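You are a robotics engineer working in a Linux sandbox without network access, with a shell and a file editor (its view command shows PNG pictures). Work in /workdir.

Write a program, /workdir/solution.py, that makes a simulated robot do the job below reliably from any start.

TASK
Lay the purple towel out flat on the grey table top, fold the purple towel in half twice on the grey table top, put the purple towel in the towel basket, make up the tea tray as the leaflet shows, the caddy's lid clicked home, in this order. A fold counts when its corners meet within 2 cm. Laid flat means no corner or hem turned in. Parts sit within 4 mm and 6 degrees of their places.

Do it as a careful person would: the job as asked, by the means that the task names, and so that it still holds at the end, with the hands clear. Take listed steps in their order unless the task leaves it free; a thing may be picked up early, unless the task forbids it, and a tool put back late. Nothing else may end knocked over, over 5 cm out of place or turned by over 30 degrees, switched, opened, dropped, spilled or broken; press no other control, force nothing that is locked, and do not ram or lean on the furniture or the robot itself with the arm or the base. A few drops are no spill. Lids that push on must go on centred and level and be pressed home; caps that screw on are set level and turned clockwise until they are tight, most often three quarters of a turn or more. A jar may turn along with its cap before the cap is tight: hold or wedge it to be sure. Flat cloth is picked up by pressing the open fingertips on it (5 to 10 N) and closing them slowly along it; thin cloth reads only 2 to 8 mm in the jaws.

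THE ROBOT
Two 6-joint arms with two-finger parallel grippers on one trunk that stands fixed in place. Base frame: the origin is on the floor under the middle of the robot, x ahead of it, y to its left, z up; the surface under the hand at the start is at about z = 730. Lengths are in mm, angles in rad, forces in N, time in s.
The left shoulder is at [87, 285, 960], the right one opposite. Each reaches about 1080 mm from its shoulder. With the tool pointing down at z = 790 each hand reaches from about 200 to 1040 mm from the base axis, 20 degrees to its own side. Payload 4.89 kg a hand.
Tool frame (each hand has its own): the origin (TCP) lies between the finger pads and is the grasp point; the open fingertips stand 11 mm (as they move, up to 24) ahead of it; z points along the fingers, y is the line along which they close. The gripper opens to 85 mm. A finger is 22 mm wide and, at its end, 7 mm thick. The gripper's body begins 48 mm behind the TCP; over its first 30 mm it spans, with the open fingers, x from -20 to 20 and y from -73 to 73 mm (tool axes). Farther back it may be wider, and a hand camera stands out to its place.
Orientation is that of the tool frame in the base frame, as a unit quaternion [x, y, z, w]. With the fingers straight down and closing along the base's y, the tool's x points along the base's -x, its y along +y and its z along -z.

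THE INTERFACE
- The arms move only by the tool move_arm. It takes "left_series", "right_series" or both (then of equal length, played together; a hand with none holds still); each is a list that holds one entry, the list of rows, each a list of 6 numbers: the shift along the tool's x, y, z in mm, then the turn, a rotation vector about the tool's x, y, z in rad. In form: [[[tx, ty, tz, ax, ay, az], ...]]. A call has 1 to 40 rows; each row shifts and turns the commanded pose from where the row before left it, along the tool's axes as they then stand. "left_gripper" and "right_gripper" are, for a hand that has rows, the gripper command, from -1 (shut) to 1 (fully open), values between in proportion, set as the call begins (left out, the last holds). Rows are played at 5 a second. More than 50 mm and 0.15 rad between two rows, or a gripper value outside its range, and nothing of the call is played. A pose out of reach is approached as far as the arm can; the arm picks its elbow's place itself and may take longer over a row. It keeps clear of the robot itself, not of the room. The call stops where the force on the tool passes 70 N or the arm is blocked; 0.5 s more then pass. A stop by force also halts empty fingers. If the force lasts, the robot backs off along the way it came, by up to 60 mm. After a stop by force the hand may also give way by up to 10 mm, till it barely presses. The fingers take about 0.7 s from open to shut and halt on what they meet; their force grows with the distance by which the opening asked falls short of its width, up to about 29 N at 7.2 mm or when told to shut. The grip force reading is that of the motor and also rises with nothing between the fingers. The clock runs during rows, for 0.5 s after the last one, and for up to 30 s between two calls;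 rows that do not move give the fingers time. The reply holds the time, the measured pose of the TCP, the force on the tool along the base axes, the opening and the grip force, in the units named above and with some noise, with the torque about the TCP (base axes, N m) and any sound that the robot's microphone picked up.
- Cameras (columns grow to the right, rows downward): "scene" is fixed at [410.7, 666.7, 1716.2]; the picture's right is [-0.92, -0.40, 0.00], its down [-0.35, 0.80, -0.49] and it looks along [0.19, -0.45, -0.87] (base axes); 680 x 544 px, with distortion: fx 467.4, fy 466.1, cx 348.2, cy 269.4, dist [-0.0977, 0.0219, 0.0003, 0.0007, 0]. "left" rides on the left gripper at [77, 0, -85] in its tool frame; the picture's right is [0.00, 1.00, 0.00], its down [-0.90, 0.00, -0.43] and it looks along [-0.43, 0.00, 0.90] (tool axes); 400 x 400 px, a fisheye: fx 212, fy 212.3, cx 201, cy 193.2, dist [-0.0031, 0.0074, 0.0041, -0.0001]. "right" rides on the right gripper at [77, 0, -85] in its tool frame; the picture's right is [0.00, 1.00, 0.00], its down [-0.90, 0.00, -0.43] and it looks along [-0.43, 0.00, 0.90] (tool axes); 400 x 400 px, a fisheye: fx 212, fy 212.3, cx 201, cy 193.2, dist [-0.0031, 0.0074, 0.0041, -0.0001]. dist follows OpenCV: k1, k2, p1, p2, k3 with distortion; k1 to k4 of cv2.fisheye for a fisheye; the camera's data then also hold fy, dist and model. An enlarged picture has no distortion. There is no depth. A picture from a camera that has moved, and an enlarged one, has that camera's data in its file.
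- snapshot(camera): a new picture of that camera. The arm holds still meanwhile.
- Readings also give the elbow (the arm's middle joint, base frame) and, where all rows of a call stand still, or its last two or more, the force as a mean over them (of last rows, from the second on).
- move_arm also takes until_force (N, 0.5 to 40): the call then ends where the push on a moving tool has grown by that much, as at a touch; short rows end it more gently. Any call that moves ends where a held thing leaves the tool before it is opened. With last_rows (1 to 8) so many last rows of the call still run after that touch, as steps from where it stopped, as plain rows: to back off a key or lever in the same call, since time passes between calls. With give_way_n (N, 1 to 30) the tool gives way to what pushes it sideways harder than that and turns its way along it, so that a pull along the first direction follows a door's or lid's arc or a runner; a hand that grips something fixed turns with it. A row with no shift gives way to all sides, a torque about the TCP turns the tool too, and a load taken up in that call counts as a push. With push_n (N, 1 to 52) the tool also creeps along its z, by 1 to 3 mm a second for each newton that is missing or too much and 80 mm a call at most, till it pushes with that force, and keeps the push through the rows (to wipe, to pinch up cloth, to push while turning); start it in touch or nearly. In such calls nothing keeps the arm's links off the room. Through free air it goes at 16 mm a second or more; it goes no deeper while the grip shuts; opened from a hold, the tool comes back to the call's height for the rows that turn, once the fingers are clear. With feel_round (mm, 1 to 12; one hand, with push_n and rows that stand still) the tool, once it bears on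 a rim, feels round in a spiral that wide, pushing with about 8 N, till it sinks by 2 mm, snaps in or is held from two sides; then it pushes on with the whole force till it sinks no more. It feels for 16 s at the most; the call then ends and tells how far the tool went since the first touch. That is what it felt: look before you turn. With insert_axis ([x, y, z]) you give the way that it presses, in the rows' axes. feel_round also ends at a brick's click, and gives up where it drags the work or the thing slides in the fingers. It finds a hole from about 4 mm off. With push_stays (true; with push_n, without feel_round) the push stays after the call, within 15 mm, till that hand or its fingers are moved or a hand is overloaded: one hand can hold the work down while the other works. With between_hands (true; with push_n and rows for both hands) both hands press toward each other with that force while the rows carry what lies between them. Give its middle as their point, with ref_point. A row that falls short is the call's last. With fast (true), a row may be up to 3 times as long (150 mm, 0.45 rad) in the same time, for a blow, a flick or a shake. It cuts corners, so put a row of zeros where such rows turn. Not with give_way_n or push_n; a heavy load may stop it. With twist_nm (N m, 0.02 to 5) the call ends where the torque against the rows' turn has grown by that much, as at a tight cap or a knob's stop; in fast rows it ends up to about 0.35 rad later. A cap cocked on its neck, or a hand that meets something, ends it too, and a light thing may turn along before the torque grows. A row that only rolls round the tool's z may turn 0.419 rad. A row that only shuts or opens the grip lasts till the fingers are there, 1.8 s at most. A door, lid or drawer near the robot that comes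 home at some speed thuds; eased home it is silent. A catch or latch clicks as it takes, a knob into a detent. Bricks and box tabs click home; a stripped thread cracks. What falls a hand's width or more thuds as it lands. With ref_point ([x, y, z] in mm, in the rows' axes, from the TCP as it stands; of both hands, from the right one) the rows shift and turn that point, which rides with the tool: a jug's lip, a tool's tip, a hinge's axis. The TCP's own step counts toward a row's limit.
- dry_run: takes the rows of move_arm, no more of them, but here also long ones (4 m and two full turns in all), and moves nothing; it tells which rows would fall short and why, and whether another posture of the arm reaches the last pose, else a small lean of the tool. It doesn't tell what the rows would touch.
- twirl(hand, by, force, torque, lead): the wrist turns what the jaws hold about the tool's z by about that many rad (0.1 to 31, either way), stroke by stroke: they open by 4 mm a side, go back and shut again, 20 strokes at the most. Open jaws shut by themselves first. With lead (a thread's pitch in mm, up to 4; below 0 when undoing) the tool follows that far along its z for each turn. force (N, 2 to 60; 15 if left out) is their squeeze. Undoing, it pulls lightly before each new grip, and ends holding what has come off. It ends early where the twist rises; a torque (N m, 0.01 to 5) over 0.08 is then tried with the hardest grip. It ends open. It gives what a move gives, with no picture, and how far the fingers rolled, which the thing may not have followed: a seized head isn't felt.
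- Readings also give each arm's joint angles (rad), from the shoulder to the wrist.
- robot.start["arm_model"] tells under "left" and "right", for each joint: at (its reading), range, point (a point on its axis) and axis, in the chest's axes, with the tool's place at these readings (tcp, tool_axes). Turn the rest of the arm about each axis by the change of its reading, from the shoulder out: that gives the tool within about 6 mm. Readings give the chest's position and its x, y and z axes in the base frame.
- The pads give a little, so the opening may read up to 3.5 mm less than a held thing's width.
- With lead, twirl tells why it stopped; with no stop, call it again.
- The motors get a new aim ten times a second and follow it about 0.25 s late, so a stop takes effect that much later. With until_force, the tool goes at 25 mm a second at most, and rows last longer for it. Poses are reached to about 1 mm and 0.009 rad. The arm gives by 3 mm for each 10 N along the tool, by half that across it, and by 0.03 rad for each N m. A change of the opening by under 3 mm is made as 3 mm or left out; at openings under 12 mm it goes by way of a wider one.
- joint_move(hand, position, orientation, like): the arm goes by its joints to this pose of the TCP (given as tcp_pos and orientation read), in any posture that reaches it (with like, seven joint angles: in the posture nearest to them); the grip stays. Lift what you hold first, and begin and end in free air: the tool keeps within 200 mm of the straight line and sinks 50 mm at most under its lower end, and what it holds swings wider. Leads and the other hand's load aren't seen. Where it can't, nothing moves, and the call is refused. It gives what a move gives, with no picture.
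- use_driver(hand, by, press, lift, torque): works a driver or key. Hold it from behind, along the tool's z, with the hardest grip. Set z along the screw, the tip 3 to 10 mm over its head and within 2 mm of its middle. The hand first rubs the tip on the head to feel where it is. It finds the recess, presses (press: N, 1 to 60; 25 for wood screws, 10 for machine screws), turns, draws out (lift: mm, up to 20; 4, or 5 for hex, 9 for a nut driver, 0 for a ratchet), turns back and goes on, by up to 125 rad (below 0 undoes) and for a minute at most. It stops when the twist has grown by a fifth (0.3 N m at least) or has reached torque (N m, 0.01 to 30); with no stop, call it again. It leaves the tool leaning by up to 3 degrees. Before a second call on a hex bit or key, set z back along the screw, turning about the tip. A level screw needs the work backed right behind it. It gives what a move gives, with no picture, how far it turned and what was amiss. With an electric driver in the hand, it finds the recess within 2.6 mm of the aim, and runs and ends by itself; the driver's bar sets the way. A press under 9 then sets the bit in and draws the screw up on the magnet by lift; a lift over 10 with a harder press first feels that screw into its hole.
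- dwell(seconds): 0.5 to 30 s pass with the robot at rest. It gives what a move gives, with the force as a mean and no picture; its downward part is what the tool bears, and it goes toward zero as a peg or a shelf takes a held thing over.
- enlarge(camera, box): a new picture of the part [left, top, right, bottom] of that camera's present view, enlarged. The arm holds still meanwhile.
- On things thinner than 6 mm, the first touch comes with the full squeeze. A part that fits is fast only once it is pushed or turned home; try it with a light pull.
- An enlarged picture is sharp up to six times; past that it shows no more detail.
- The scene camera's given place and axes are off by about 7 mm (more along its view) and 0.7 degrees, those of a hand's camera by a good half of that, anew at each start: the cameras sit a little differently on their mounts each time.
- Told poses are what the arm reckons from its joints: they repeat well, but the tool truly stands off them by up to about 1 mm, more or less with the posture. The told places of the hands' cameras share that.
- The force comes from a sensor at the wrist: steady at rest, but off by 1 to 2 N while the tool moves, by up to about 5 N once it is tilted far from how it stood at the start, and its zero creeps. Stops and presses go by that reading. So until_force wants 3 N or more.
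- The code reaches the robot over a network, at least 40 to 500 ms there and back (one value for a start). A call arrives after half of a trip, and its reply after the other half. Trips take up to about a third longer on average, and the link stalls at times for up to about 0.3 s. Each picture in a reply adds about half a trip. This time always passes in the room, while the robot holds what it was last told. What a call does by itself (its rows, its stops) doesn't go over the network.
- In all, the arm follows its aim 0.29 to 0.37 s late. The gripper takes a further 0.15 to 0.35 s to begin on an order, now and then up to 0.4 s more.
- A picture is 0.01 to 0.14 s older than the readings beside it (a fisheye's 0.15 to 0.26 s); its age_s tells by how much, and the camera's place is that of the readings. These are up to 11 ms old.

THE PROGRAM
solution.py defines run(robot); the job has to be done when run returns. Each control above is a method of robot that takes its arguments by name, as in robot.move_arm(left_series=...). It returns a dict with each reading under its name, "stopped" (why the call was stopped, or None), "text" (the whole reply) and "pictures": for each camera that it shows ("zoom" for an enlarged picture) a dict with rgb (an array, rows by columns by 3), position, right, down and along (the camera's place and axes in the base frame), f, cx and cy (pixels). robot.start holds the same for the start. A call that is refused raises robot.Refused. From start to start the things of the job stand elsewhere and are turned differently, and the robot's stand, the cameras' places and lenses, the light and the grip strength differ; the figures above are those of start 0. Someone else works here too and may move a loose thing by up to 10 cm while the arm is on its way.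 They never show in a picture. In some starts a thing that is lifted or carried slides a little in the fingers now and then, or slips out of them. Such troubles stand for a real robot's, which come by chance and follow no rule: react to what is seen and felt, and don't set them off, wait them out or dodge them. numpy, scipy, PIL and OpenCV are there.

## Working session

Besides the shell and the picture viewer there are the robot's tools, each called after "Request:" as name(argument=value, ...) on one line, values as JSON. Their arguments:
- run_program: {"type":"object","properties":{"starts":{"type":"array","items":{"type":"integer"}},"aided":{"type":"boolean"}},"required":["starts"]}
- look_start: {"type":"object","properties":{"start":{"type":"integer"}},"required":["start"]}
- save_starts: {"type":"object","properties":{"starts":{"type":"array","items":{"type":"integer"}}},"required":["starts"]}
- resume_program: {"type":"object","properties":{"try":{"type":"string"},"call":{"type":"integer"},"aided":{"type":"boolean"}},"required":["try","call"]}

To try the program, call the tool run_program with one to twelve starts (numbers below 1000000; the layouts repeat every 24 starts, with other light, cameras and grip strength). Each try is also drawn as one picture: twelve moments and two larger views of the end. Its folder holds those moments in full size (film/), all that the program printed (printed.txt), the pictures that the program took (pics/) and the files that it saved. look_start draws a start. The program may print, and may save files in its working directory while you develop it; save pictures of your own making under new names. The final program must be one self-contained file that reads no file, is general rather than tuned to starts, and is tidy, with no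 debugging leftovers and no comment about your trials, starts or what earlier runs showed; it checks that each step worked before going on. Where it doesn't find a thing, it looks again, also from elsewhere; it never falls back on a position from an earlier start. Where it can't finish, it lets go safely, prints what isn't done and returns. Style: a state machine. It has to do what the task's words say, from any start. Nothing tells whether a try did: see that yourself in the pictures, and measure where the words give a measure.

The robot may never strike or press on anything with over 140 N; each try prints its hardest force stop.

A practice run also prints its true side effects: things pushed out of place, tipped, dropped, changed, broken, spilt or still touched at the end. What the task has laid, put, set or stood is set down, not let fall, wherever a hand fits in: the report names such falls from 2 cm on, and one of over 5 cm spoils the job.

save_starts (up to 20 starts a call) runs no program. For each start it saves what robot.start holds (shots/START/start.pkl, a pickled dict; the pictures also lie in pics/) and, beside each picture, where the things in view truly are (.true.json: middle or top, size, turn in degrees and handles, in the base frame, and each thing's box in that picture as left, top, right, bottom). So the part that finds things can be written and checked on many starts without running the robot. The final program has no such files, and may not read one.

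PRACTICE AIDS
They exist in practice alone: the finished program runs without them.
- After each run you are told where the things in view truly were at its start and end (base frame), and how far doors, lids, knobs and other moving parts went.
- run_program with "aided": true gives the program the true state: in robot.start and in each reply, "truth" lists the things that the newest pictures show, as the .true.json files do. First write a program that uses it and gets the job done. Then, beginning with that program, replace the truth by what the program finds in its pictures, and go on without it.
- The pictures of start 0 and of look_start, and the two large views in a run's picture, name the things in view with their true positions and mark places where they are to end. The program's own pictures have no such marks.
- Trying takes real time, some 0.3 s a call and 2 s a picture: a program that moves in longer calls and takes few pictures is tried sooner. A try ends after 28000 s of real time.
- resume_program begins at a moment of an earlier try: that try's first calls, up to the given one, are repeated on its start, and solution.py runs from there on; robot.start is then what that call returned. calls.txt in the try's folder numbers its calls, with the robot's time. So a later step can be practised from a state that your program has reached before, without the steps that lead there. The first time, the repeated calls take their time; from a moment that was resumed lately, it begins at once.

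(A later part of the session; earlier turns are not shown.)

```bash
cd /workdir; cat src/a_geometry.py src/a2_view.py src/a3_things.py
```

```text
"""Fold the purple towel into its basket, then make up the tea tray.

Lengths are in mm and angles in degrees, in the robot's base frame. A tool pose
is [x, y, z, yaw, lean, roll]: with all angles zero the fingers point straight
down and close along y. Lean tips them toward the yawed x, roll toward the yawed y.
"""
from collections import Counter
from dataclasses import dataclass, replace
from itertools import product

import cv2
import numpy as np
from scipy.optimize import least_squares
from scipy.spatial.transform import Rotation

SIDES = ("left", "right")
OTHER = {"left": "right", "right": "left"}
UP = np.array([0.0, 0.0, 1.0])
TOOL_DOWN = np.diag([-1.0, 1.0, -1.0])
CAMERA_ON_TOOL = np.array([77.0, 0.0, -85.0])
FULL_OPEN = 85.0
TABLE_Z = 730.0
TABLE_LENGTH = 1360.0
TABLE_MARGIN = 10.0


class Trouble(Exception):
    """A step did not work and has to be tried afresh."""


class Slip(Trouble):
    """The hand felt something leave its fingers."""


class Replan(Trouble):
    """A step has to be planned anew, but what is known of the table still holds."""


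# ---------------------------------------------------------------- geometry

def unit(vector):
    vector = np.asarray(vector, float)
    return vector / max(np.linalg.norm(vector), 1e-9)


def distance(a, b):
    return float(np.linalg.norm(np.asarray(a, float)[:2] - np.asarray(b, float)[:2]))


def heading(angle):
    angle = np.radians(angle)
    return np.stack([np.cos(angle), np.sin(angle)], -1)


def bearing(vector):
    return float(np.degrees(np.arctan2(vector[1], vector[0])))


def wrap(angle, period=360.0):
    return (angle + period / 2) % period - period / 2


def turned(points, angle):
    """Points (x, y or x, y, z) turned about the vertical."""
    points = np.array(points, float)
    cos, sin = heading(angle)
    points[..., :2] = points[..., :2] @ np.array([[cos, sin], [-sin, cos]])
    return points


def at_height(points, z):
    points = np.asarray(points, float)[..., :2]
    return np.concatenate([points, np.broadcast_to(z, points.shape[:-1])[..., None]], -1)


def segment_gap(points, a, b):
    """Distance of points from the line segment a-b, in plan."""
    offsets = np.asarray(points, float)[..., :2] - a[:2]
    along = b[:2] - a[:2]
    share = np.clip(offsets @ along / max(along @ along, 1e-9), 0, 1)
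    return np.linalg.norm(offsets - share[..., None] * along, axis=-1)


def box_gap(points, centre, yaw, half):
    """Distance of points from a rectangle, in plan; negative inside."""
    excess = np.abs(turned(np.asarray(points, float)[..., :2] - centre[:2], -yaw)) - half
    return np.linalg.norm(np.maximum(excess, 0), axis=-1) + np.minimum(excess.max(-1), 0)


def rotation(vector):
    return cv2.Rodrigues(np.array(vector, float))[0]


def tool_axes(pose):
    yaw, lean, roll = np.radians(pose[3:])
    return rotation([0, 0, yaw]) @ rotation([roll, -lean, 0]) @ TOOL_DOWN


def pose_from(position, axes):
    fingers = axes[:, 2]
    tilt = unit(fingers[:2]) * np.arccos(np.clip(-fingers[2], -1, 1))
    upright = rotation([-tilt[1], tilt[0], 0]) @ axes @ TOOL_DOWN
    yaw = bearing(upright[:2, 0])
    return np.array([*position, yaw, *np.degrees(turned(tilt, -yaw))])


def shifted(pose, shift):
    return np.concatenate([pose[:3] + shift, pose[3:]])


def with_height(pose, z):
    return shifted(pose, UP * (z - pose[2]))


def backed_off(pose, length):
    return shifted(pose, -length * tool_axes(pose)[:, 2])


def carried(pose, start, end):
    """A pose moved along with a thing that goes from one place (x, y, z, yaw) to another."""
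    turn = end[3] - start[3]
    return np.array([*(end[:3] + turned(pose[:3] - start[:3], turn)), pose[3] + turn, *pose[4:]])


def local_point(place, offset):
    """A point given in a thing's own frame, in the base frame."""
    return place[:3] + turned(offset, place[3])


def tips_ahead(width):
    """How far the fingertips stand ahead of the TCP at an opening."""
    return float(np.interp(width, [0, 20, 40, 60, 85], [24, 23.5, 21.5, 18, 11]))


def tip_pose(tip, width, yaw, lean=0.0, roll=0.0):
    """The tool pose that puts the middle of the fingertips at a point."""
    return backed_off(np.array([*tip, yaw, lean, roll], float), tips_ahead(width))


def gripper_points(width):
    """Points on the gripper's hull, in tool axes."""
    half, tip = width / 2, tips_ahead(width)
    rows = [(11, half + 1, tip), (11, half + 7, tip), (8, half + 14, tip - 6),
            (11, half + 7, tip - 20), (8, half + 14, tip - 22), (13, half + 14, tip - 40),
            (15, half + 33, tip - 45), (15, (half + 105) / 2, tip - 68), (15, 71, tip - 88),
            (20, 20, -48), (38, 20, -100), (20, 38, -100), (45, 20, -170), (20, 45, -170)]
    points = [(sx * x, sy * y, z) for x, y, z in rows for sx in (-1, 0, 1) for sy in (-1, 1)]
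    camera = [(63, -93), (85, -82), (100, -110), (-31, -83), (-57, -83)]
    return np.array(points + [(x, y, z) for x, z in camera for y in (-19, 0, 19)], float)


# ------------------------------------------------------------------ pictures

# Colours as a range of hue and a least saturation, both taken against the table's grey.
COLOURS = {"purple": (-100, -35, 0.15), "red": (-30, 15, 0.14), "clay": (5, 32, 0.18),
           "copper": (32, 60, 0.22), "warm": (10, 110, 0.16), "yellow": (55, 110, 0.16),
           "green": (120, 205, 0.11)}
# Greys as a greatest saturation; steel takes on some colour from what it mirrors.
GREYS = {"plain": 0.17, "steel": 0.3}
# Changes across an edge, as weights of red, green and blue.
BRIGHTER = (1 / 3, 1 / 3, 1 / 3)
LESS_RED = (-1, 0.5, 0.5)


class View:
    """A picture with its camera, corrected for how the camera sits on its mount."""

    def __init__(self, picture, mount=np.zeros(6), grey=None):
        self.picture = picture
        self.rgb = np.asarray(picture["rgb"])
        axes = np.array([picture["right"], picture["down"], picture["along"]], float).T
        self.position = picture["position"] + axes @ mount[:3]
        self.axes = axes @ rotation(np.radians(mount[3:]))
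        self.focal = np.array([picture["f"], picture.get("fy", picture["f"])], float)
        self.middle = np.array([picture["cx"], picture["cy"]], float)
        self.fisheye = picture["dist"] if picture.get("model") == "fisheye" else None
        self.tones = np.log(cv2.GaussianBlur(self.rgb.astype(np.float32), (0, 0), 0.8) + 12)
        self.grey = self._commonest_grey() if grey is None else grey
        self.masks = {}

    def _commonest_grey(self):
        tones = self.tones.reshape(-1, 3)
        tones = tones[tones[:, 1] > np.median(tones[:, 1]) - 0.3]
        tints = -np.diff(tones, axis=1)
        tint = np.array([0.05, 0.09])
        for window in (0.22, 0.12, 0.06, 0.04):
            apart = np.linalg.norm(tints - tint, axis=1)
            near = apart <= max(window, apart.min())
            tint = np.median(tints[near], 0)
        return np.median(tones[near, 1]) + np.array([tint[0], 0, -tint[1]])

    def mask(self, colour):
        """Where the picture has one of COLOURS or GREYS, is "dark", or has "no ..." of these."""
        if colour not in self.masks:
            red, green, blue = np.moveaxis(self.tones - self.grey, -1, 0)
            saturation = np.hypot(red - green, green - blue)
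            if colour.startswith("no "):
                found = self.mask(colour[3:]) == 0
            elif colour == "dark":
                found = green < -0.55
            elif colour in GREYS:
                found = saturation < GREYS[colour]
            else:
                first, last, least = COLOURS[colour]
                hue = np.degrees(np.arctan2(green - blue, red - green))
                found = ((hue - first) % 360 < last - first) & (saturation > least)
            self.masks[colour] = found.astype(np.float32)
        return self.masks[colour]

    def project(self, points):
        local = (np.asarray(points, float) - self.position) @ self.axes
        if self.fisheye is None:
            return local[..., :2] / np.maximum(local[..., 2:], 1e-3) * self.focal + self.middle
        off_axis = np.linalg.norm(local[..., :2], axis=-1, keepdims=True) + 1e-9
        angle = np.arctan2(off_axis, local[..., 2:])
        bent = angle * np.polyval([*self.fisheye[::-1], 1], angle ** 2)
        return local[..., :2] / off_axis * bent * self.focal + self.middle

    def sample(self, image, points):
        """An image's values where points appear in it; zero outside of it."""
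        pixels = self.project(points).astype(np.float32).reshape(-1, points.shape[-2], 2)
        image = np.asarray(image, np.float32)
        values = [cv2.remap(image, pixels[first:first + 30000], None, cv2.INTER_LINEAR)
                  for first in range(0, len(pixels), 30000)]
        return np.concatenate(values).reshape(points.shape[:-1] + image.shape[2:])

    def shows(self, points, margin=2):
        pixels = self.project(points)
        return np.all((pixels > margin) & (pixels < self.rgb.shape[0] - 1 - margin), -1)

    def share(self, colour, points):
        """The share of points that have a colour; zero unless half of them are in view."""
        seen = self.shows(points).sum(-1)
        having = self.sample(self.mask(colour), points).sum(-1)
        return np.where(2 * seen >= points.shape[-2], having / np.maximum(seen, 1), 0)

    def edge_strength(self, points, normals, blur, change=None):
        """How clearly the picture changes along the normals (in any way, or in the given one), up to 1."""
        ahead, behind = points + normals * blur, points - normals * blur
        step = self.sample(self.tones, ahead) - self.sample(self.tones, behind)
        step = np.linalg.norm(step, axis=-1) if change is None else step @ change
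        return step / (np.abs(step) + 0.2) * self.shows(ahead) * self.shows(behind)

    def fit(self, shape, place, span, turn_span=0.0, depth_span=None):
        """Move a shape's outline onto the picture's edges, coarse to fine. A place is (x, y, z, yaw).

        Gives the place at its first height, how clear the edges are, and how much
        farther along the line of sight the outline's size says that it is.
        """
        outline, depth_span = shape.outline, depth_span or shape.depth_span
        lift = UP * outline[0, :, 2].mean()
        middle, yaw, depth = place[:3] + lift, place[3], 0.0
        sight = np.linalg.norm(middle - self.position)
        pixel = sight / self.focal[0]
        size = np.linalg.norm(outline[0, :, :2], axis=-1).max()
        step = min(span / 4, 1.2 + size / 100)
        while True:
            turn_step, depth_step = np.degrees(step / size), step * sight / size / 2
            middles = level_grid(middle, span, step, middle[2]).reshape(-1, 3)
            trials = []
            for turn, deeper in product(yaw + ticks(turn_span, turn_step),
                                        depth + ticks(depth_span, depth_step)):
                points, normals = turned(outline, turn)
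                origins = middles + (middles - self.position) * deeper / sight - lift
                scores = self.edge_strength(points + origins[:, None], normals,
                                            max(step * 0.7, pixel), shape.change).mean(-1)
                trials.append((scores.max(), tuple(middles[scores.argmax()]), turn, deeper))
            score, middle, yaw, depth = max(trials)
            if step < 0.2:
                break
            span, turn_span, depth_span = step, min(turn_step, turn_span), min(depth_step, depth_span)
            step /= 2.5
        points, normals = turned(outline, yaw)
        points = points + middle + (middle - self.position) * depth / sight - lift
        clutter = self.edge_strength(points, turned(normals, 90), pixel, shape.change).mean()
        return np.array([*(middle - lift), yaw]), score - clutter, depth

    def find(self, shape, centre, radius, count=1):
        """The best places of a shape round a point (x, y, z of its foot), with their scores."""
        spots = level_grid(centre, radius, shape.spacing, centre[2]).reshape(-1, 3)
        spots = spots[self.shows(spots + UP * shape.outline[0, :, 2].mean())]
        found = []
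        for yaw in np.arange(0, shape.period or 1, shape.turn_step or 1):
            left, merit = spots, np.ones(len(spots))
            for colour, points, least in shape.patches:
                if len(left):
                    share = self.share(colour, turned(points, yaw) + left[:, None])
                    left, merit = left[share >= least], (merit * np.minimum(share / least, 1.25))[share >= least]
            if len(left):
                points, normals = turned(shape.outline, yaw)
                merit *= self.edge_strength(points + left[:, None], normals,
                                            shape.spacing * 0.6, shape.change).mean(-1)
                found += [(value, *spot, yaw) for value, spot in zip(merit, left)]
        found = np.array(sorted(found, reverse=True)).reshape(-1, 5)[:, 1:]
        results = []
        while len(found) and len(results) < count + 2:
            place, score, _ = self.fit(shape, found[0], shape.spacing * 1.2, shape.turn_step)
            results.append((place, score))
            found = found[(np.linalg.norm(found[:, :2] - found[0, :2], axis=1) > shape.spacing * 2.5)
                          | (np.abs(wrap(found[:, 3] - found[0, 3])) > 45)]
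        best = []
        for place, score in sorted(results, key=lambda result: -result[1]):
            if score > shape.least_score and all(distance(place, other) > 40 for other, _ in best):
                best.append((place, score))
        return best[:count]


def ticks(span, step):
    count = np.ceil(span / step - 1e-6)
    return np.linspace(-span, span, int(2 * count + 1))


def level_grid(centre, span, step, z):
    axis = ticks(span, step)
    return at_height(np.stack(np.meshgrid(axis, axis), -1) + centre[:2], z)


def circle(radius, z, centre=(0, 0), count=48):
    """An outline: points and the normals at them."""
    normals = at_height(heading(np.arange(count) * 360 / count), 0.0)
    return np.array([normals * radius + [*centre, z], normals])


def rectangle(half, z, centre=(0, 0), spacing=8.0, corner=3.0):
    sides = []
    for quarter in range(4):
        depth, length = half[quarter % 2], half[1 - quarter % 2] - corner
        along = np.linspace(-length, length, int(2 * length / spacing) + 2)
        sides.append(turned([[(depth, y, z) for y in along], [(1, 0, 0)] * len(along)], 90 * quarter))
    outline = joined(*sides)
    outline[0, :, :2] += centre
    return outline


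def dark_ring(inner, outer, z, centre):
    inside = circle(inner, z, centre, 24)
    return joined(np.array([inside[0], -inside[1]]), circle(outer, z, centre, 24))


def joined(*outlines):
    return np.concatenate(outlines, 1)


def ring(inner, outer, z, count=24):
    """Points spread evenly over a level ring or disc."""
    order = np.arange(count)
    radii = np.sqrt(inner ** 2 + (outer ** 2 - inner ** 2) * (order + 0.5) / count)
    return at_height(heading(order * 137.5) * radii[:, None], z)


def line(start, end, count=8):
    return np.linspace(start, end, count, dtype=float)


@dataclass
class Shape:
    """How a thing looks from above: its edges, and patches of (colour, points, least share)."""

    outline: np.ndarray
    patches: list
    change: tuple = None
    least_score: float = 0.25
    spacing: float = 4.0
    period: float = 0.0
    turn_step: float = 0.0
    depth_span: float = 4.0


# -------------------------------------------------------------------- things
# Each thing is described in its own frame: the origin is the middle of its foot.

TRAY_HALF = np.array([120.0, 90.0])
TRAY_FLOOR = 8.0
BASKET_HALF = np.array([105.0, 105.0])
TEAPOT_SEAT, CADDY_SEAT, SWEET_SEAT = (-45, 22), (66, 42), (-62, -60)
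CUP_SEATS = ((15, -50), (80, -35))
TOWEL_SIDE = 316.0
LEAFLET_WIDTH = 420.0
HANDLE_SIDES = np.array([line((9 * side, -56, 44), (11.5 * side, -77, 53), 10) for side in (-1, 1)])
BRACKETS = joined(rectangle((45.3, 14.9), 2, spacing=4), rectangle((41, 10.9), 2, spacing=4) * [[[1]], [[-1]]])
BASKET_RIM = joined(rectangle(BASKET_HALF, 28, corner=20), rectangle(BASKET_HALF - 4, 28, corner=20))

SHAPES = {
    "teapot": Shape(joined(circle(27.8, 60), circle(31, 60, count=24)),
                    [("clay", ring(31, 39, 52), 0.55), ("dark", ring(0, 22, 60), 0.5)]),
    "strainer": Shape(joined(circle(23.6, 38), circle(31.2, 38)),
                      [("dark", ring(12, 22, 38), 0.15), ("steel", ring(0, 30, 38), 0.85),
                       ("no dark", ring(25.5, 29.5, 38), 0.6), ("no green", ring(0, 22, 38), 0.7)]),
    "teapot lid": Shape(circle(29, 8),
                        [("clay", ring(0, 25, 10), 0.8), ("no clay", ring(34, 40, 8), 0.7)]),
    "caddy": Shape(joined(circle(22.2, 64.5), circle(24.8, 64.5, count=24)),
                   [("dark", ring(0, 18, 64), 0.8), ("no warm", ring(0, 18, 64), 0.6),
                    ("warm", circle(27.5, 50, count=24)[0], 0.12)]),
    "inner lid": Shape(joined(circle(25, 8), circle(6.3, 17.5, count=24)),
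                       [("yellow", ring(0, 4, 16, 8), 0.6), ("steel", ring(12, 22, 8), 0.7)]),
    "outer lid": Shape(circle(28.7, 31),
                       [("warm", ring(0, 25, 31), 0.6), ("copper", ring(0, 26, 31), 0.2),
                        ("no clay", ring(0, 25, 31), 0.6), ("no warm", ring(40, 46, 20), 0.5)]),
    "cup": Shape(joined(circle(24.8, 56), circle(27.5, 56, count=24)),
                 [("green", ring(17, 26, 56), 0.6), ("no warm", circle(27.5, 50, count=24)[0], 0.92)]),
    "sweet": Shape(rectangle((40, 10), 17, spacing=4),
                   [("yellow", line((-36, 0, 17), (-28, 0, 17), 3), 0.6),
                    ("yellow", line((28, 0, 17), (36, 0, 17), 3), 0.6),
                    ("no yellow", line((-16, 0, 17), (16, 0, 17)), 0.7),
                    ("no yellow", rectangle((54, 25), 10, spacing=20)[0], 0.7)],
                   period=180, turn_step=8),
    "tray": Shape(joined(rectangle(TRAY_HALF, 20, spacing=12),
                         dark_ring(29.2, 33.6, 10, TEAPOT_SEAT), dark_ring(29.8, 34.2, 10, CADDY_SEAT),
                         *[dark_ring(19.2, 23.5, 10, seat) for seat in CUP_SEATS]),
                  [("red", rectangle(TRAY_HALF - 8, 14, spacing=120, corner=25)[0], 0.55),
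                   ("red", rectangle(TRAY_HALF - 6, 16, spacing=30)[0], 0.55),
                   ("no red", rectangle(TRAY_HALF + 12, 16, spacing=30)[0], 0.85)],
                  change=BRIGHTER, least_score=0.2, spacing=8, period=360, turn_step=4, depth_span=0),
    "tray rim": Shape(rectangle(TRAY_HALF, 20, spacing=5),
                      [("red", rectangle(TRAY_HALF - 6, 16, spacing=30)[0], 0.55)], change=LESS_RED, depth_span=0),
    "basket": Shape(BASKET_RIM,
                    [("warm", rectangle(BASKET_HALF - 12, 20, spacing=120, corner=15)[0], 0.85),
                     ("yellow", ring(0, 90, 4), 0.5),
                     ("no warm", rectangle(BASKET_HALF + 14, 20, spacing=30)[0], 0.7)],
                    least_score=0.15, spacing=8, period=90, turn_step=4.5),
    "full basket": Shape(BASKET_RIM,
                         [("purple", ring(0, 60, 20, 8), 0.3),
                          ("warm", rectangle(BASKET_HALF - 6, 24, spacing=30)[0], 0.4),
                          ("no warm", rectangle(BASKET_HALF + 14, 20, spacing=30)[0], 0.7)],
                         least_score=0.12, spacing=8, period=90, turn_step=4.5),
    "large ring": Shape(dark_ring(29.5, 33.9, 3, (0, 0)), [], change=BRIGHTER),
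    "small ring": Shape(dark_ring(19.2, 23.5, 3, (0, 0)), [], change=BRIGHTER),
    "brackets": Shape(BRACKETS[:, np.abs(BRACKETS[0, :, 0]) > 22], [], change=BRIGHTER, least_score=0.15, depth_span=0),
}


@dataclass
class Build:
    """A part's bulk as upright discs (x, y, radius, height), and how the fingers hold it."""

    discs: list
    tip_z: float
    width: float

    def fills(self, opening):
        return abs(opening - self.width) < min(5.0, 0.6 * self.width)


BUILDS = {
    "teapot": Build([(0, 0, 45, 52), (0, 0, 32, 60), (-54, 0, 11, 62),
                     (0, -54, 11, 54), (0, -66, 12, 60), (0, -77, 13, 66)], 46, 5.7),
    "strainer": Build([(0, 0, 32, 38)], 34, 62),
    "teapot lid": Build([(0, 0, 29, 14), (0, 0, 9, 29)], 19, 15.6),
    "caddy": Build([(0, 0, 29, 64)], 30, 58),
    "inner lid": Build([(0, 0, 25, 8), (0, 0, 7, 18)], 9, 12.9),
    "outer lid": Build([(0, 0, 29, 31)], 15, 56.7),
    "cup": Build([(0, 0, 28, 56)], 36, 55),
    "sweet": Build([(x, 0, 12.5, 17) for x in (-30, -15, 0, 15, 30)], 9, 20),
    "lying cup": Build([(0, 0, 36, 54)], 26, 54),
    "lying caddy": Build([(0, 0, 42, 58)], 29, 58),
}
# Parts that can fall over, as their colour and rings (x, radius) along the level axis from foot to mouth.
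# Their builds give the height of that axis.
LYING = {"lying cup": ("green", ((-28, 18), (-12, 24.5), (28, 27.5))),
         "lying caddy": ("warm", ((-32, 29), (10, 29), (32, 24.8)))}


@dataclass(frozen=True)
class Step:
    """A step of the leaflet: what goes where on the tray, how high, and into what.

    A part that touches higher above its place than the slack is not in; the rim is that much above it.
    The play in its socket is used to bring it nearer to its place on the tray.
    """

    kind: str
    seat: tuple
    z: float
    socket: str
    socket_z: float = TRAY_FLOOR
    slack: float = 2.8
    rim: float = 6.5
    play: float = 0.0


LEAFLET = [
    Step("teapot", TEAPOT_SEAT, TRAY_FLOOR, "large ring"),
    Step("strainer", TEAPOT_SEAT, 32, "teapot", slack=7, rim=32, play=0.6),
    Step("teapot lid", TEAPOT_SEAT, 63, "strainer", 32, play=1.5),
    Step("caddy", CADDY_SEAT, TRAY_FLOOR, "large ring"),
    Step("inner lid", CADDY_SEAT, 66, "caddy"),
    Step("outer lid", CADDY_SEAT, 58, "inner lid", 66, slack=7, rim=16.5),
    Step("cup", CUP_SEATS[0], TRAY_FLOOR, "small ring"),
    Step("cup", CUP_SEATS[1], TRAY_FLOOR, "small ring"),
    Step("sweet", SWEET_SEAT, TRAY_FLOOR, "brackets"),
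]


def upright(kind):
    return kind.replace("lying ", "")


def teapot_yaw(view, place):
    """The turn at which the handle's two sides lie on edges with clay between them, or None."""
    yaws = np.arange(0, 360, 0.5)
    sides = np.array([turned(HANDLE_SIDES, yaw) for yaw in yaws]) + place[:3]
    normals = at_height(heading(yaws), 0.0)[:, None, None]
    edges = np.sqrt(view.edge_strength(sides, normals, 1.2).mean(-1).prod(-1))
    scores = edges * view.share("clay", sides.mean(1))
    return yaws[scores.argmax()] if scores.max() > 0.35 else None


def sweet_yaw(view, place):
    """The turn at which the label's first and densest character lies toward -x."""
    patch = at_height(np.stack(np.meshgrid(np.linspace(-20, -12, 17), ticks(7, 0.5)), -1), 17)
    inks = []
    for yaw in (place[3], place[3] + 180):
        light = view.sample(view.tones.mean(-1), turned(patch, yaw) + place[:3])
        ink = light.max(0) - light
        inks.append(ink.mean() / np.sqrt(ink.max() + 1e-6))
    return place[3] + 180 * int(np.argmax(inks))


def patch_outlines(mask, points):
    """The outlines of the patches in a mask that was sampled at a grid of points."""
    mask = cv2.morphologyEx(mask.astype(np.uint8), cv2.MORPH_CLOSE, np.ones((5, 5), np.uint8))
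    contours, _ = cv2.findContours(mask, cv2.RETR_EXTERNAL, cv2.CHAIN_APPROX_NONE)
    return [points[contour[:, 0, 1], contour[:, 0, 0], :2] for contour in contours]


def lying_places(view, kind, centre, radius):
    """Where patches of colour have the silhouette of a part on its side: a list of (place, score)."""
    (colour, rings), z = LYING[kind], BUILDS[kind].tip_z
    surface = np.array([(x, r * cos, z + r * sin) for x, r in rings for cos, sin in heading(np.arange(0, 360, 15))])
    directions = heading(np.arange(0, 360, 10)).T

    def misfit(unknowns, extent):
        rays = local_point(np.insert(unknowns, 2, centre[2]), surface) - view.position
        drawn = view.position + rays * (centre[2] + z - view.position[2]) / rays[:, 2:]
        excess = (drawn[:, :2] @ directions).max(0) - extent
        return excess - np.clip(excess.mean(), -1.5, 1.5)

    found, points = [], level_grid(centre, radius + 50, 1.2, centre[2] + z)
    for patch in patch_outlines(view.sample(view.mask(colour), points) > 0.5, points):
        if 1500 < area(patch) < 6000 and distance(patch.mean(0), centre) < radius:
            fits = [least_squares(misfit, [*patch.mean(0), yaw], args=[(patch @ directions).max(0)])
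                    for yaw in range(0, 360, 45)]
            best = min(fits, key=lambda fit: fit.cost)
            found.append((np.insert(best.x, 2, centre[2]), 1 - best.fun.std() / 2.5))
    return sorted((each for each in found if each[1] > 0.25), key=lambda each: -each[1])


def spot(view, kind, centre, radius, count=1):
    """Where things of a kind are round a point: a list of (place, score)."""
    if kind in LYING:
        return lying_places(view, kind, centre, radius)[:count]
    found = []
    for place, score in view.find(SHAPES[kind], centre, radius, count):
        yaw = {"teapot": teapot_yaw, "sweet": sweet_yaw}.get(kind, lambda *_: place[3])(view, place)
        if yaw is not None:
            found.append((np.array([*place[:3], wrap(yaw)]), score))
    return found


def confirm(view, kind, place, span=8.0, turn_span=0.0):
    """The exact place of a thing that is expected close to a place, or None."""
    if kind in LYING:
        return next((found for found, _ in lying_places(view, kind, place, span + 10)), None)
    shape = SHAPES[kind]
    place, score = view.fit(shape, place, span, turn_span)[:2]
    for colour, points, least in shape.patches[:1]:
        if view.share(colour, local_point(place, points)) < 0.7 * least:
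            return None
    return place if score > shape.least_score else None


def towel_outline(view, centre, z, tray):
    """The outline of the largest purple patch and whether all of it is in view."""
    points = level_grid(centre, 330, 1.5, z)
    purple = (view.sample(view.mask("purple"), points) > 0.5) & (box_gap(points, tray, tray[3], TRAY_HALF) > 0)
    outline = max(patch_outlines(purple, points), key=area, default=None)
    if outline is None or area(outline) < 60 ** 2:
        return None, False
    return outline, bool(view.shows(at_height(outline, z), 4).all())


def area(outline):
    return cv2.contourArea(outline.astype(np.float32))


def depth_inside(outline, points):
    """How far points lie inside an outline; negative outside."""
    contour = outline.astype(np.float32)
    return np.array([cv2.pointPolygonTest(contour, (float(x), float(y)), True) for x, y in points])
```

```bash
cd /workdir; cat src/a4_world.py src/b_rig.py src/c_survey.py
```

```text
# --------------------------------------------------------------------- world

@dataclass(eq=False)
class Part:
    kind: str
    place: np.ndarray
    step: Step = None

    def discs(self):
        discs = np.array(BUILDS[self.kind].discs, float)
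        discs[:, :2] = turned(discs[:, :2], self.place[3]) + self.place[:2]
        discs[:, 3] += self.place[2]
        return discs


def wall_discs(place, half, height):
    points = local_point(place, rectangle(half - 1.5, height, spacing=6, corner=0)[0])
    return np.insert(points, 2, 3.5, axis=1)


class World:
    """Where everything was last seen."""

    def __init__(self):
        self.front = self.left = self.right = None
        self.leaflet = self.tray = self.basket = self.towel = None
        self.parts = []
        self.misses = []

    def missed_yaws(self, kind, place):
        """The yaws at which the fingers have failed to take such a part from this place."""
        return [yaw for missed, where, yaw in self.misses if missed == kind and distance(where, place) < 20]

    def loose_parts(self):
        return [part for part in self.parts if part.step is None]

    def seated(self, step):
        return next((part for part in self.parts if part.step is step), None)

    def top_parts(self):
        """The seated parts that nothing covers."""
        return list({step.seat: self.seated(step) for step in LEAFLET if self.seated(step)}.values())

    def set_tray(self, place):
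        """Note the tray's place; what is seated on it goes along."""
        self.tray = place
        for part in self.parts:
            if part.step is not None:
                part.place = self.seat(part.step)

    def seat(self, step):
        return np.array([*local_point(self.tray, (*step.seat, step.z)), self.tray[3]])

    def towel_discs(self):
        low, high = self.towel.min(0), self.towel.max(0)
        grid = np.mgrid[low[0]:high[0]:20, low[1]:high[1]:20].reshape(2, -1).T
        return np.array([(*point, 14, TABLE_Z + min(30 + depth, 58))
                         for point, depth in zip(grid, depth_inside(self.towel, grid)) if depth > 4]).reshape(-1, 4)

    def discs(self, without=None, towel_give=0):
        """Everything on the table as upright discs (x, y, radius, top), but for a part or the "towel"."""
        discs = [wall_discs(self.tray, TRAY_HALF, 20), wall_discs(self.basket, BASKET_HALF, 28)]
        discs += [part.discs() for part in self.parts if part is not without]
        if self.towel is not None and without != "towel":
            discs.append(self.towel_discs() - [0, 0, towel_give, towel_give / 2])
        return np.concatenate(discs)

    def clearance(self, discs, pose, width):
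        """The gripper's least gap to the discs, the table and the leaflet; height counts triple."""
        points = pose[:3] + gripper_points(width) @ tool_axes(pose).T
        discs = discs[np.linalg.norm(discs[:, :2] - pose[:2], axis=1) < 260]
        beside = np.linalg.norm(points[:, None, :2] - discs[:, :2], axis=-1) - discs[:, 2]
        gap = np.maximum(beside, 3 * (points[:, None, 2] - discs[:, 3])).min(initial=99)
        return min(gap, 3 * (points[:, 2].min() - TABLE_Z), self.leaflet_gap(points).min(),
                   points[:, 1].min() - self.right + 30)

    def leaflet_gap(self, points):
        """How far points are before or beside the leaflet, which leans back."""
        x, y, z = turned(points - self.leaflet[:3], -self.leaflet[3]).T
        return np.maximum(0.45 * z - x - 4, np.abs(y) - LEAFLET_WIDTH / 2 - 12)

    def room(self, discs, spots):
        """How much bare table there is round each spot."""
        gaps = (np.linalg.norm(spots[:, None, :2] - discs[:, :2], axis=-1) - discs[:, 2]).min(1)
        return np.min([gaps, box_gap(spots, self.tray, self.tray[3], TRAY_HALF),
                       box_gap(spots, self.basket, self.basket[3], BASKET_HALF), self.border_gap(spots)], 0)

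    def border_gap(self, points):
        """How far points are from the leaflet's foot and, generously, from the table's edges."""
        x, y = points[:, 0], points[:, 1]
        edges = np.min([x - self.front, self.left - y, y - self.right], 0)
        return np.minimum(edges + 18, self.leaflet_gap(at_height(points, TABLE_Z)))


# -------------------------------------------------------------------- robot

class Arm:
    """What one arm can reach without changing its posture."""

    ROLL_LIMIT = 166.0

    def __init__(self, side, start):
        model = start["arm_model"][side]
        point, axis = np.array(model["point"]), np.array(model["axis"])
        across = axis[1]

        def in_plane(vector):
            return np.linalg.norm(vector - across * (vector @ across))

        self.base = point[0] + start["chest position"]
        self.offset = (point[5] - point[0]) @ across
        self.span = in_plane(point[3] - point[1]) + in_plane(point[4] - point[3])
        self.wrist_link = abs((point[6] - point[5]) @ axis[5])
        self.hand_length = abs((model["tcp"] - point[5]) @ axis[6])
        self.right_limit = -520.0

    def posture(self, pose):
        """The forearm's far end, the normal of the arm's plane and the wrist's roll."""
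        axes = tool_axes(pose)
        wrist = pose[:3] - self.hand_length * axes[:, 2] - self.base
        sine = np.clip(self.offset / np.hypot(*wrist[:2]), -1, 1)
        across = at_height(heading(bearing(wrist) - np.degrees(np.arcsin(sine)) + 90), 0.0)
        outward = unit(np.cross(axes[:, 2], across))
        roll = np.degrees(np.arctan2(-axes[:, 1] @ outward, -axes[:, 0] @ outward))
        return wrist - self.wrist_link * outward - self.offset * across, across, roll

    def reaches(self, pose, spare=10.0):
        forearm, across, roll = self.posture(pose)
        return bool(178 < np.linalg.norm(forearm) < self.span - spare
                    and abs(roll) < self.ROLL_LIMIT
                    and abs(tool_axes(pose)[:, 2] @ across) < 0.85
                    and self.base[1] + forearm[1] > self.right_limit)

    def within(self, pose):
        """The pose, drawn in toward the shoulder as far as the arm is too short for it."""
        inward = at_height(unit(self.base[:2] - pose[:2]), 0.0)
        while np.linalg.norm(self.posture(pose)[0]) > self.span - 6 and distance(pose, self.base) > 400:
            pose = shifted(pose, inward * 3)
        return pose

    def unwound(self, pose):
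        """The same pose, its yaw counted the way the wrist gets there."""
        _, across, roll = self.posture(pose)
        natural = bearing(across) - 90 + roll
        pose = np.array(pose, float)
        pose[3] = natural + wrap(pose[3] - natural)
        return pose


class Rig:
    """Moves, grips and pictures, in poses of the base frame."""

    SAFE_Z = 885.0
    VIEW_BIAS = 5.0

    def __init__(self, robot):
        self.robot = robot
        self.reading = robot.start
        self.snaps = 0
        self.arms = {side: Arm(side, robot.start) for side in SIDES}
        self.lenses = {side: robot.start["pictures"][side] for side in SIDES}
        self.mounts = {side: np.zeros(6) for side in SIDES}
        self.greys = {side: None for side in SIDES}
        self.rest_poses = {"left": np.array([370.0, 520, 1020, 0, 0, 0]),
                           "right": np.array([370.0, -380, 1020, 0, 0, 0])}
        self.camera_axes = {side: tool_axes(self.pose(side)).T @ View(self.lenses[side]).axes
                            for side in SIDES}
        # Rows start from the commanded pose, which the measured one misses by a little.
        self.aims = {side: self.pose(side) for side in SIDES}

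    def pose(self, side):
        axes = Rotation.from_quat(self.reading[side + "_orientation"]).as_matrix()
        return self.arms[side].unwound(pose_from(self.reading[side + "_tcp_pos"], axes))

    def width(self, side):
        return self.reading[side + "_grip_width"]

    def squeeze(self, side):
        return self.reading[side + "_grip_force"]

    def force(self, side):
        return np.array(self.reading[side + "_contact_force"])

    def move(self, paths, speed=220.0, grip=None, wait=0, **options):
        """Lead each hand through its poses, in step. True if a touch ended the move."""
        paths = {side: [self.arms[side].within(pose) for pose in poses] for side, poses in paths.items()}
        for _ in range(2):
            if self._play(paths, speed, grip, wait, options):
                return True
            paths = {side: poses[-1:] for side, poses in paths.items()
                     if poses and np.linalg.norm(self.pose(side)[:3] - poses[-1][:3]) > 20}
            if not paths or "push_n" in options:
                return False
            NOTE("ASTRAY", {side: (self.pose(side), poses[-1]) for side, poses in paths.items()})
        raise Trouble(f"the {min(paths)} hand fell short of its goal")

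    def _play(self, paths, speed, grip, wait, options):
        tracks = {side: [self.aims[side]] for side in paths}
        for goals in zip(*paths.values()):
            legs = {side: self.arms[side].unwound(goal) - tracks[side][-1]
                    for side, goal in zip(paths, goals)}
            count = max(max(np.linalg.norm(leg[:3]) * 5 / speed,
                            (abs(leg[3]) + np.linalg.norm(leg[4:])) / 8, 1)
                        for leg in legs.values())
            count = int(np.ceil(count))
            for side, leg in legs.items():
                origin = tracks[side][-1]
                tracks[side] += [origin + leg * (i + 1) / count for i in range(count)]
        series = {side: self._rows(track) + [[0.0] * 6] * wait for side, track in tracks.items()}
        for first in range(0, len(next(iter(series.values()))), 40):
            call = dict(options)
            for side, rows in series.items():
                call[side + "_series"] = [rows[first:first + 40]]
                if grip is not None:
                    call[side + "_gripper"] = float(np.clip(2 * grip / FULL_OPEN - 1, -1, 1))
            self.reading = self.robot.move_arm(**call)
            self.snaps += "heard: snap" in self.reading["text"]
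            stopped = self.reading["stopped"]
            for side, track in tracks.items():
                aim, pose = track[min(first + 40, len(track) - 1)], self.pose(side)
                astray = np.linalg.norm(pose - aim) > 4 or stopped or "push_n" in options
                self.aims[side] = pose if astray else aim
            if stopped and ("feel_round" in options and "it sank" in stopped
                            or "until_force" in options and "as was asked" in stopped):
                return True
            if stopped:
                raise (Slip if "left the tool" in stopped else Trouble)(stopped)
        return False

    @staticmethod
    def _rows(track):
        rows = []
        for here, there in zip(track, track[1:]):
            axes = tool_axes(here)
            turn = Rotation.from_matrix(axes.T @ tool_axes(there)).as_rotvec()
            rows.append([float(v) for v in (*(axes.T @ (there[:3] - here[:3])), *turn)])
        return rows

    def go(self, side, *poses, **options):
        return self.move({side: list(poses)}, **options)

    def grip(self, sides, width, wait=3, **options):
        self.move({side: [] for side in sides}, grip=width, wait=wait, **options)

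    def travel(self, goals, **options):
        """Take empty hands to poses, passing over everything on the table."""
        paths = {}
        for side, goal in goals.items():
            here = self.pose(side)
            paths[side] = [with_height(here, max(here[2], self.SAFE_Z)),
                           with_height(goal, max(goal[2], self.SAFE_Z)), goal]
        self.move(paths, **options)

    def rest(self, *sides):
        away = {side: self.rest_poses[side] for side in sides
                if np.linalg.norm(self.pose(side)[:3] - self.rest_poses[side][:3]) > 30}
        if away:
            self.travel(away)

    def withdraw(self):
        """Ease the fingers of a low hand open and draw it out upward."""
        for side in SIDES:
            pose = self.pose(side)
            if pose[2] < self.SAFE_Z - 5:
                self.grip([side], self.width(side) + 12)
                pose = backed_off(pose, 25)
                self.go(side, pose, with_height(pose, self.SAFE_Z + 25), speed=100)

    def make_way(self, side, *poses):
        """Send the other hand to its rest if it is near where this one is going."""
        other = self.pose(OTHER[side])
        sign = 1 if side == "left" else -1
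        if min(sign * (pose[1] - other[1]) for pose in (self.pose(side), *poses)) < 420:
            self.rest(OTHER[side])

    def view_pose(self, side, target, height, offset=(0.0, 0.0)):
        """A pose whose camera looks on a point from as nearly above as the arm allows."""
        arm = self.arms[side]
        inward = np.sign(self.rest_poses[side][1] * 0.5 - target[1])
        steps = [(back, aside) for back in range(0, 440, 30) for aside in range(0, 330, 40)]
        for back, aside in sorted(steps, key=lambda step: np.hypot(*step)):
            aside *= inward
            camera = np.array([target[0] - back + offset[0], target[1] + aside + offset[1],
                               TABLE_Z + height])
            lean, roll = np.degrees(np.arctan2(target[:2] - camera[:2], height))
            pose = np.array([*camera, 0, lean - self.VIEW_BIAS, roll / 2])
            pose = shifted(pose, -tool_axes(pose) @ CAMERA_ON_TOOL)
            if arm.reaches(pose):
                return pose
        raise Trouble("no place to look from")

    def picture(self, side, target, radius):
        """An enlarged picture of what lies within a radius of a point."""
        pose = self.pose(side)
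        axes = tool_axes(pose)
        lens = View(self.lenses[side])
        lens.position, lens.axes = pose[:3] + axes @ CAMERA_ON_TOOL, axes @ self.camera_axes[side]
        middle = lens.project(target)
        size = lens.rgb.shape[0]
        half = lens.focal[0] * np.arctan(radius / np.linalg.norm(target - lens.position))
        half = int(np.clip(half, size / 12, size / 3))
        left, top = (int(v) for v in np.clip(middle - half, 0, size - 2 * half))
        reply = self.robot.enlarge(camera=side, box=[left, top, left + 2 * half, top + 2 * half])
        return self.view(side, reply["pictures"]["zoom"])

    def view(self, side, picture):
        return View(picture, self.mounts[side], self.greys[side])

    def nearer(self, point):
        return min(SIDES, key=lambda side: distance(self.arms[side].base, point))

    def look(self, side, target, radius, height, offset=(0.0, 0.0)):
        target = at_height(target, TABLE_Z + 15)
        pose = self.view_pose(side, target, height, offset)
        self.make_way(side, pose)
        self.travel({side: pose}, grip=FULL_OPEN, wait=2)
        return self.picture(side, target, radius)


# -------------------------------------------------------------------- survey

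class Surveyor:
    """Finds the table and the things on it with the hands' cameras."""

    ROUND_KINDS = ("cup", "caddy", "outer lid", "teapot lid", "strainer", "inner lid")

    def __init__(self, rig, world):
        self.rig, self.world = rig, world
        self.calibrated = set()
        self.reseated = Counter()

    def find_table(self):
        """Learn the table's grey and find its front and left edges; the rest follows from its size."""
        for side, y in (("right", -180), ("left", 320)):
            self.rig.greys[side] = None
            self.rig.greys[side] = self.rig.look(side, np.array([760, y]), 190, 420).grey
        for target in ((540, 660), (540, 520), (540, 800), (640, 660), (440, 660)):
            view = self.rig.look("left", np.array(target), 230, 430)
            across = ticks(230, 1.0)
            front = self._edge(view, [line((x, target[1] - 200, TABLE_Z), (x, target[1] - 90, TABLE_Z), 20)
                                      for x in target[0] + across], np.array([1, 0, 0]))
            if front is None:
                continue
            left = self._edge(view, [line((front[0] + 20, y, TABLE_Z), (front[0] + 150, y, TABLE_Z), 20)
                                     for y in target[1] + across], np.array([0, -1, 0]))
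            if left is not None:
                self.world.front, self.world.left = front[0] + TABLE_MARGIN, left[1] - TABLE_MARGIN
                self.world.right = left[1] - TABLE_LENGTH + TABLE_MARGIN
                self.rig.arms["right"].right_limit = self.world.right + 30
                return
        raise Trouble("the table's corner was not found")

    @staticmethod
    def _edge(view, lines, inward):
        lines = np.array(lines)
        bare = [view.share("plain", lines + inward * depth) * view.share("no dark", lines + inward * depth)
                for depth in (4, 9, -4, -9)]
        scores = view.edge_strength(lines, inward, 1.5).mean(-1) * (np.mean(bare[:2], 0) - np.mean(bare[2:], 0))
        return lines[scores.argmax(), 0] if scores.max() > 0.15 else None

    def sweep(self, nudge):
        """Pictures of the whole table, as (hand, picture, target)."""
        world, shots = self.world, []
        for column, y in enumerate(np.linspace(world.left - 140, world.right + 140, 5)):
            side = "left" if y > 0 else "right"
            for depth in (130, 400)[::1 if column % 2 == 0 else -1]:
                target = np.array([world.front + depth, y, TABLE_Z])
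                view = self.rig.look(side, target, 215, 420 - abs(nudge), (0, nudge))
                shots.append((side, view.picture, target))
        return shots

    def find_leaflet(self, shots):
        """The middle and turn of the standing leaflet's foot: a long, bright edge at the back."""
        world, found = self.world, []
        views = [self.rig.view(side, picture) for side, picture, _ in shots]
        grid = at_height(np.stack(np.meshgrid(ticks(110, 2), ticks(600, 6), indexing="ij"), -1), TABLE_Z)
        for yaw in ticks(10, 1):
            points = turned(grid, yaw) + [world.front + 510, (world.left + world.right) / 2, 0]
            edges = sum(view.edge_strength(points, turned((1, 0, 0), yaw), 3, BRIGHTER) for view in views)
            edges = edges / np.maximum(sum(view.shows(points) for view in views), 1)
            scores = cv2.blur(edges, (int(LEAFLET_WIDTH / 6), 1), borderType=cv2.BORDER_CONSTANT)
            found.append((scores.max(), *points.reshape(-1, 3)[scores.argmax()], yaw))
        score, *place = max(found)
        NOTE("leaflet", score, np.array(place))
        return np.array(place) if score > 0.2 else None

    def candidates(self, shots, kinds, z=TABLE_Z):
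        """Every likely sighting on the table as (score, kind, place), best first."""
        world, found = self.world, []
        for side, picture, target in shots:
            view = self.rig.view(side, picture)
            for kind in kinds:
                for place, score in spot(view, kind, at_height(target, z), 250, 2):
                    if 0 < place[0] - world.front < 570 and world.right < place[1] < world.left:
                        found.append((score, kind, place))
        return sorted(found, key=lambda sighting: -sighting[0])

    def calibrate(self, side, sightings):
        """Learn how a camera sits on its hand by seeing one part from several sides."""
        arm = self.rig.arms[side]
        stations = [(0, 0, 0, 875), (90, 40, -60, 875), (150, 20, 50, 875), (-90, 0, 0, 875), (-60, 30, 0, 1040)]

        def poses(place):
            found = []
            for yaw, x, y, z in stations:
                choices = (np.array([*(place[:2] + turned((x + dx, y + dy), yaw)), z, yaw, 0, 0])
                           for dx, dy in ((0, 0), (0, 70), (0, -70), (70, 0), (70, 70), (70, -70)))
                found += [pose for pose in choices if arm.reaches(pose)][:1]
            return found

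        ranked = sorted((sighting for sighting in sightings if sighting[0] > 0.45),
                        key=lambda sighting: -len(poses(sighting[2])))
        for _, kind, place in ranked[:3]:
            seen = []
            for pose in poses(place):
                self.rig.make_way(side, pose)
                self.rig.travel({side: pose}, wait=3)
                middle = place[:3] + UP * SHAPES[kind].outline[0, :, 2].mean()
                view = View(self.rig.picture(side, middle, 60).picture)
                fitted, score, depth = view.fit(SHAPES[kind], place, 20, depth_span=12)
                if score > 0.25:
                    point = at_height(fitted, middle[2])
                    seen.append((view, point + unit(point - view.position) * depth))
            if len(seen) >= 3:
                mount, misfit = self._solve_mount(seen, middle[2])
                if misfit < 3:
                    self.rig.mounts[side] = mount
                    self.calibrated.add(side)
                    return
        raise Trouble(f"the {side} camera could not be calibrated")

    @staticmethod
    def _solve_mount(seen, z):
        def misfits(unknowns):
            mount, point = unknowns[:6], at_height(unknowns[6:], z)
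            parts = [mount[:3] / 4.0, mount[3:] / 0.45]
            for view, sighted in seen:
                measured = (sighted - view.position) @ view.axes
                expected = ((point - view.position) @ view.axes - mount[:3]) @ rotation(np.radians(mount[3:]))
                far = np.linalg.norm(expected)
                parts += [(unit(measured) * far - expected) / 0.4, [(np.linalg.norm(measured) / far - 1) / 0.012]]
            return np.concatenate(parts)

        result = least_squares(misfits, [0] * 6 + list(seen[0][1][:2]), loss="soft_l1")
        return result.x[:6], np.abs(result.fun[6:]).max()

    def survey(self):
        """Find the tray, the basket, the towel and all loose parts. Gives the kinds not found."""
        world, shots = self.world, []
        if world.front is None:
            self.find_table()
        for nudge, least_score in ((0, 0.36), (90, 0.26)):
            shots += self.sweep(nudge)
            for side in set(SIDES) - self.calibrated:
                self.calibrate(side, self.candidates(shots, self.ROUND_KINDS))
            missing = self._read(shots, least_score)
            if not missing:
                break
        if {"leaflet", "tray", "basket"} & set(missing):
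            raise Trouble("not found: " + ", ".join(missing))
        return missing

    def _read(self, shots, least_score):
        world = self.world
        world.leaflet = self.find_leaflet(shots)
        if world.leaflet is None:
            return ["leaflet"]
        trays = self.candidates(shots, ["tray"])
        baskets = self.candidates(shots, ["basket"]) or self.candidates(shots, ["full basket"])
        NOTE("trays", [round(t[0], 2) for t in trays], "baskets", [round(t[0], 2) for t in baskets])
        if not (trays and baskets):
            return ["basket" if trays else "tray"]
        tray = trays[0][2]
        if world.top_parts():
            # With its rings covered, the tray looks the same either way round.
            tray[3] = world.tray[3] + wrap(tray[3] - world.tray[3], 180)
        world.set_tray(tray)
        world.basket = baskets[0][2]
        outlines = [towel_outline(self.rig.view(side, picture), target, TABLE_Z + 8, world.tray)[0]
                    for side, picture, target in shots]
        world.towel = max((outline for outline in outlines if outline is not None), key=area, default=None)
        world.parts = [part for part in world.parts if part.step is not None]
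        wanted = [step.kind for step in LEAFLET if not world.seated(step)]
        for lying, on_tray in product((False, True), repeat=2):
            kinds = [kind for kind in LYING if upright(kind) in wanted] if lying else set(wanted)
            for score, kind, place in self.candidates(shots, kinds, TABLE_Z + TRAY_FLOOR * on_tray):
                if (upright(kind) in wanted and score > least_score + 0.14 * (on_tray or lying)
                        and (box_gap(place, world.tray, world.tray[3], TRAY_HALF) < 0) == on_tray
                        and all(distance(place, part.place) > 36 for part in world.parts)):
                    world.parts.append(Part(kind, place))
                    wanted.remove(upright(kind))
        return wanted + ["towel"] * (world.towel is None)

    def measure(self, kind, place):
        """The exact place of the tray or the basket, from a close look."""
        view = self.rig.look(self.rig.nearer(place), place, 170, 310)
        found = confirm(view, kind, place, 12, 3)
        if found is None:
            raise Trouble(f"the {kind} is not where it was")
        return found

    def measure_tray(self):
        self.world.set_tray(self.measure("tray rim", self.world.tray))

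    def check_seat(self, part):
        """See that a part which nothing covers sits in its place; if not, it counts as loose again."""
        rig, world, seat = self.rig, self.world, part.place
        view = rig.picture(rig.nearer(world.tray), seat[:3] + UP * 25, 115 if part.kind == "teapot" else 70)
        found = confirm(view, part.kind, seat, 8, 8 * (part.kind == "sweet"))
        KEEP_PART(view, part, seat, found)
        if found is None:
            world.parts.remove(part)
            raise Trouble(f"the {part.kind} is not in its place")
        if part.kind == "teapot":
            found[3] = teapot_yaw(view, found) or found[3]
        askew = abs(wrap(found[3] - seat[3]))
        NOTE("check", part.kind, found[:2] - seat[:2], askew)
        # What is still off after being set anew is most likely an error of measure.
        if distance(found, seat) > 3.9 + self.reseated[part.step] or askew > 5 + self.reseated[part.step] / 2:
            self.reseated[part.step] += 1
            part.place, part.step = found, None
            raise Replan(f"the {part.kind} sits too far off its place")
```

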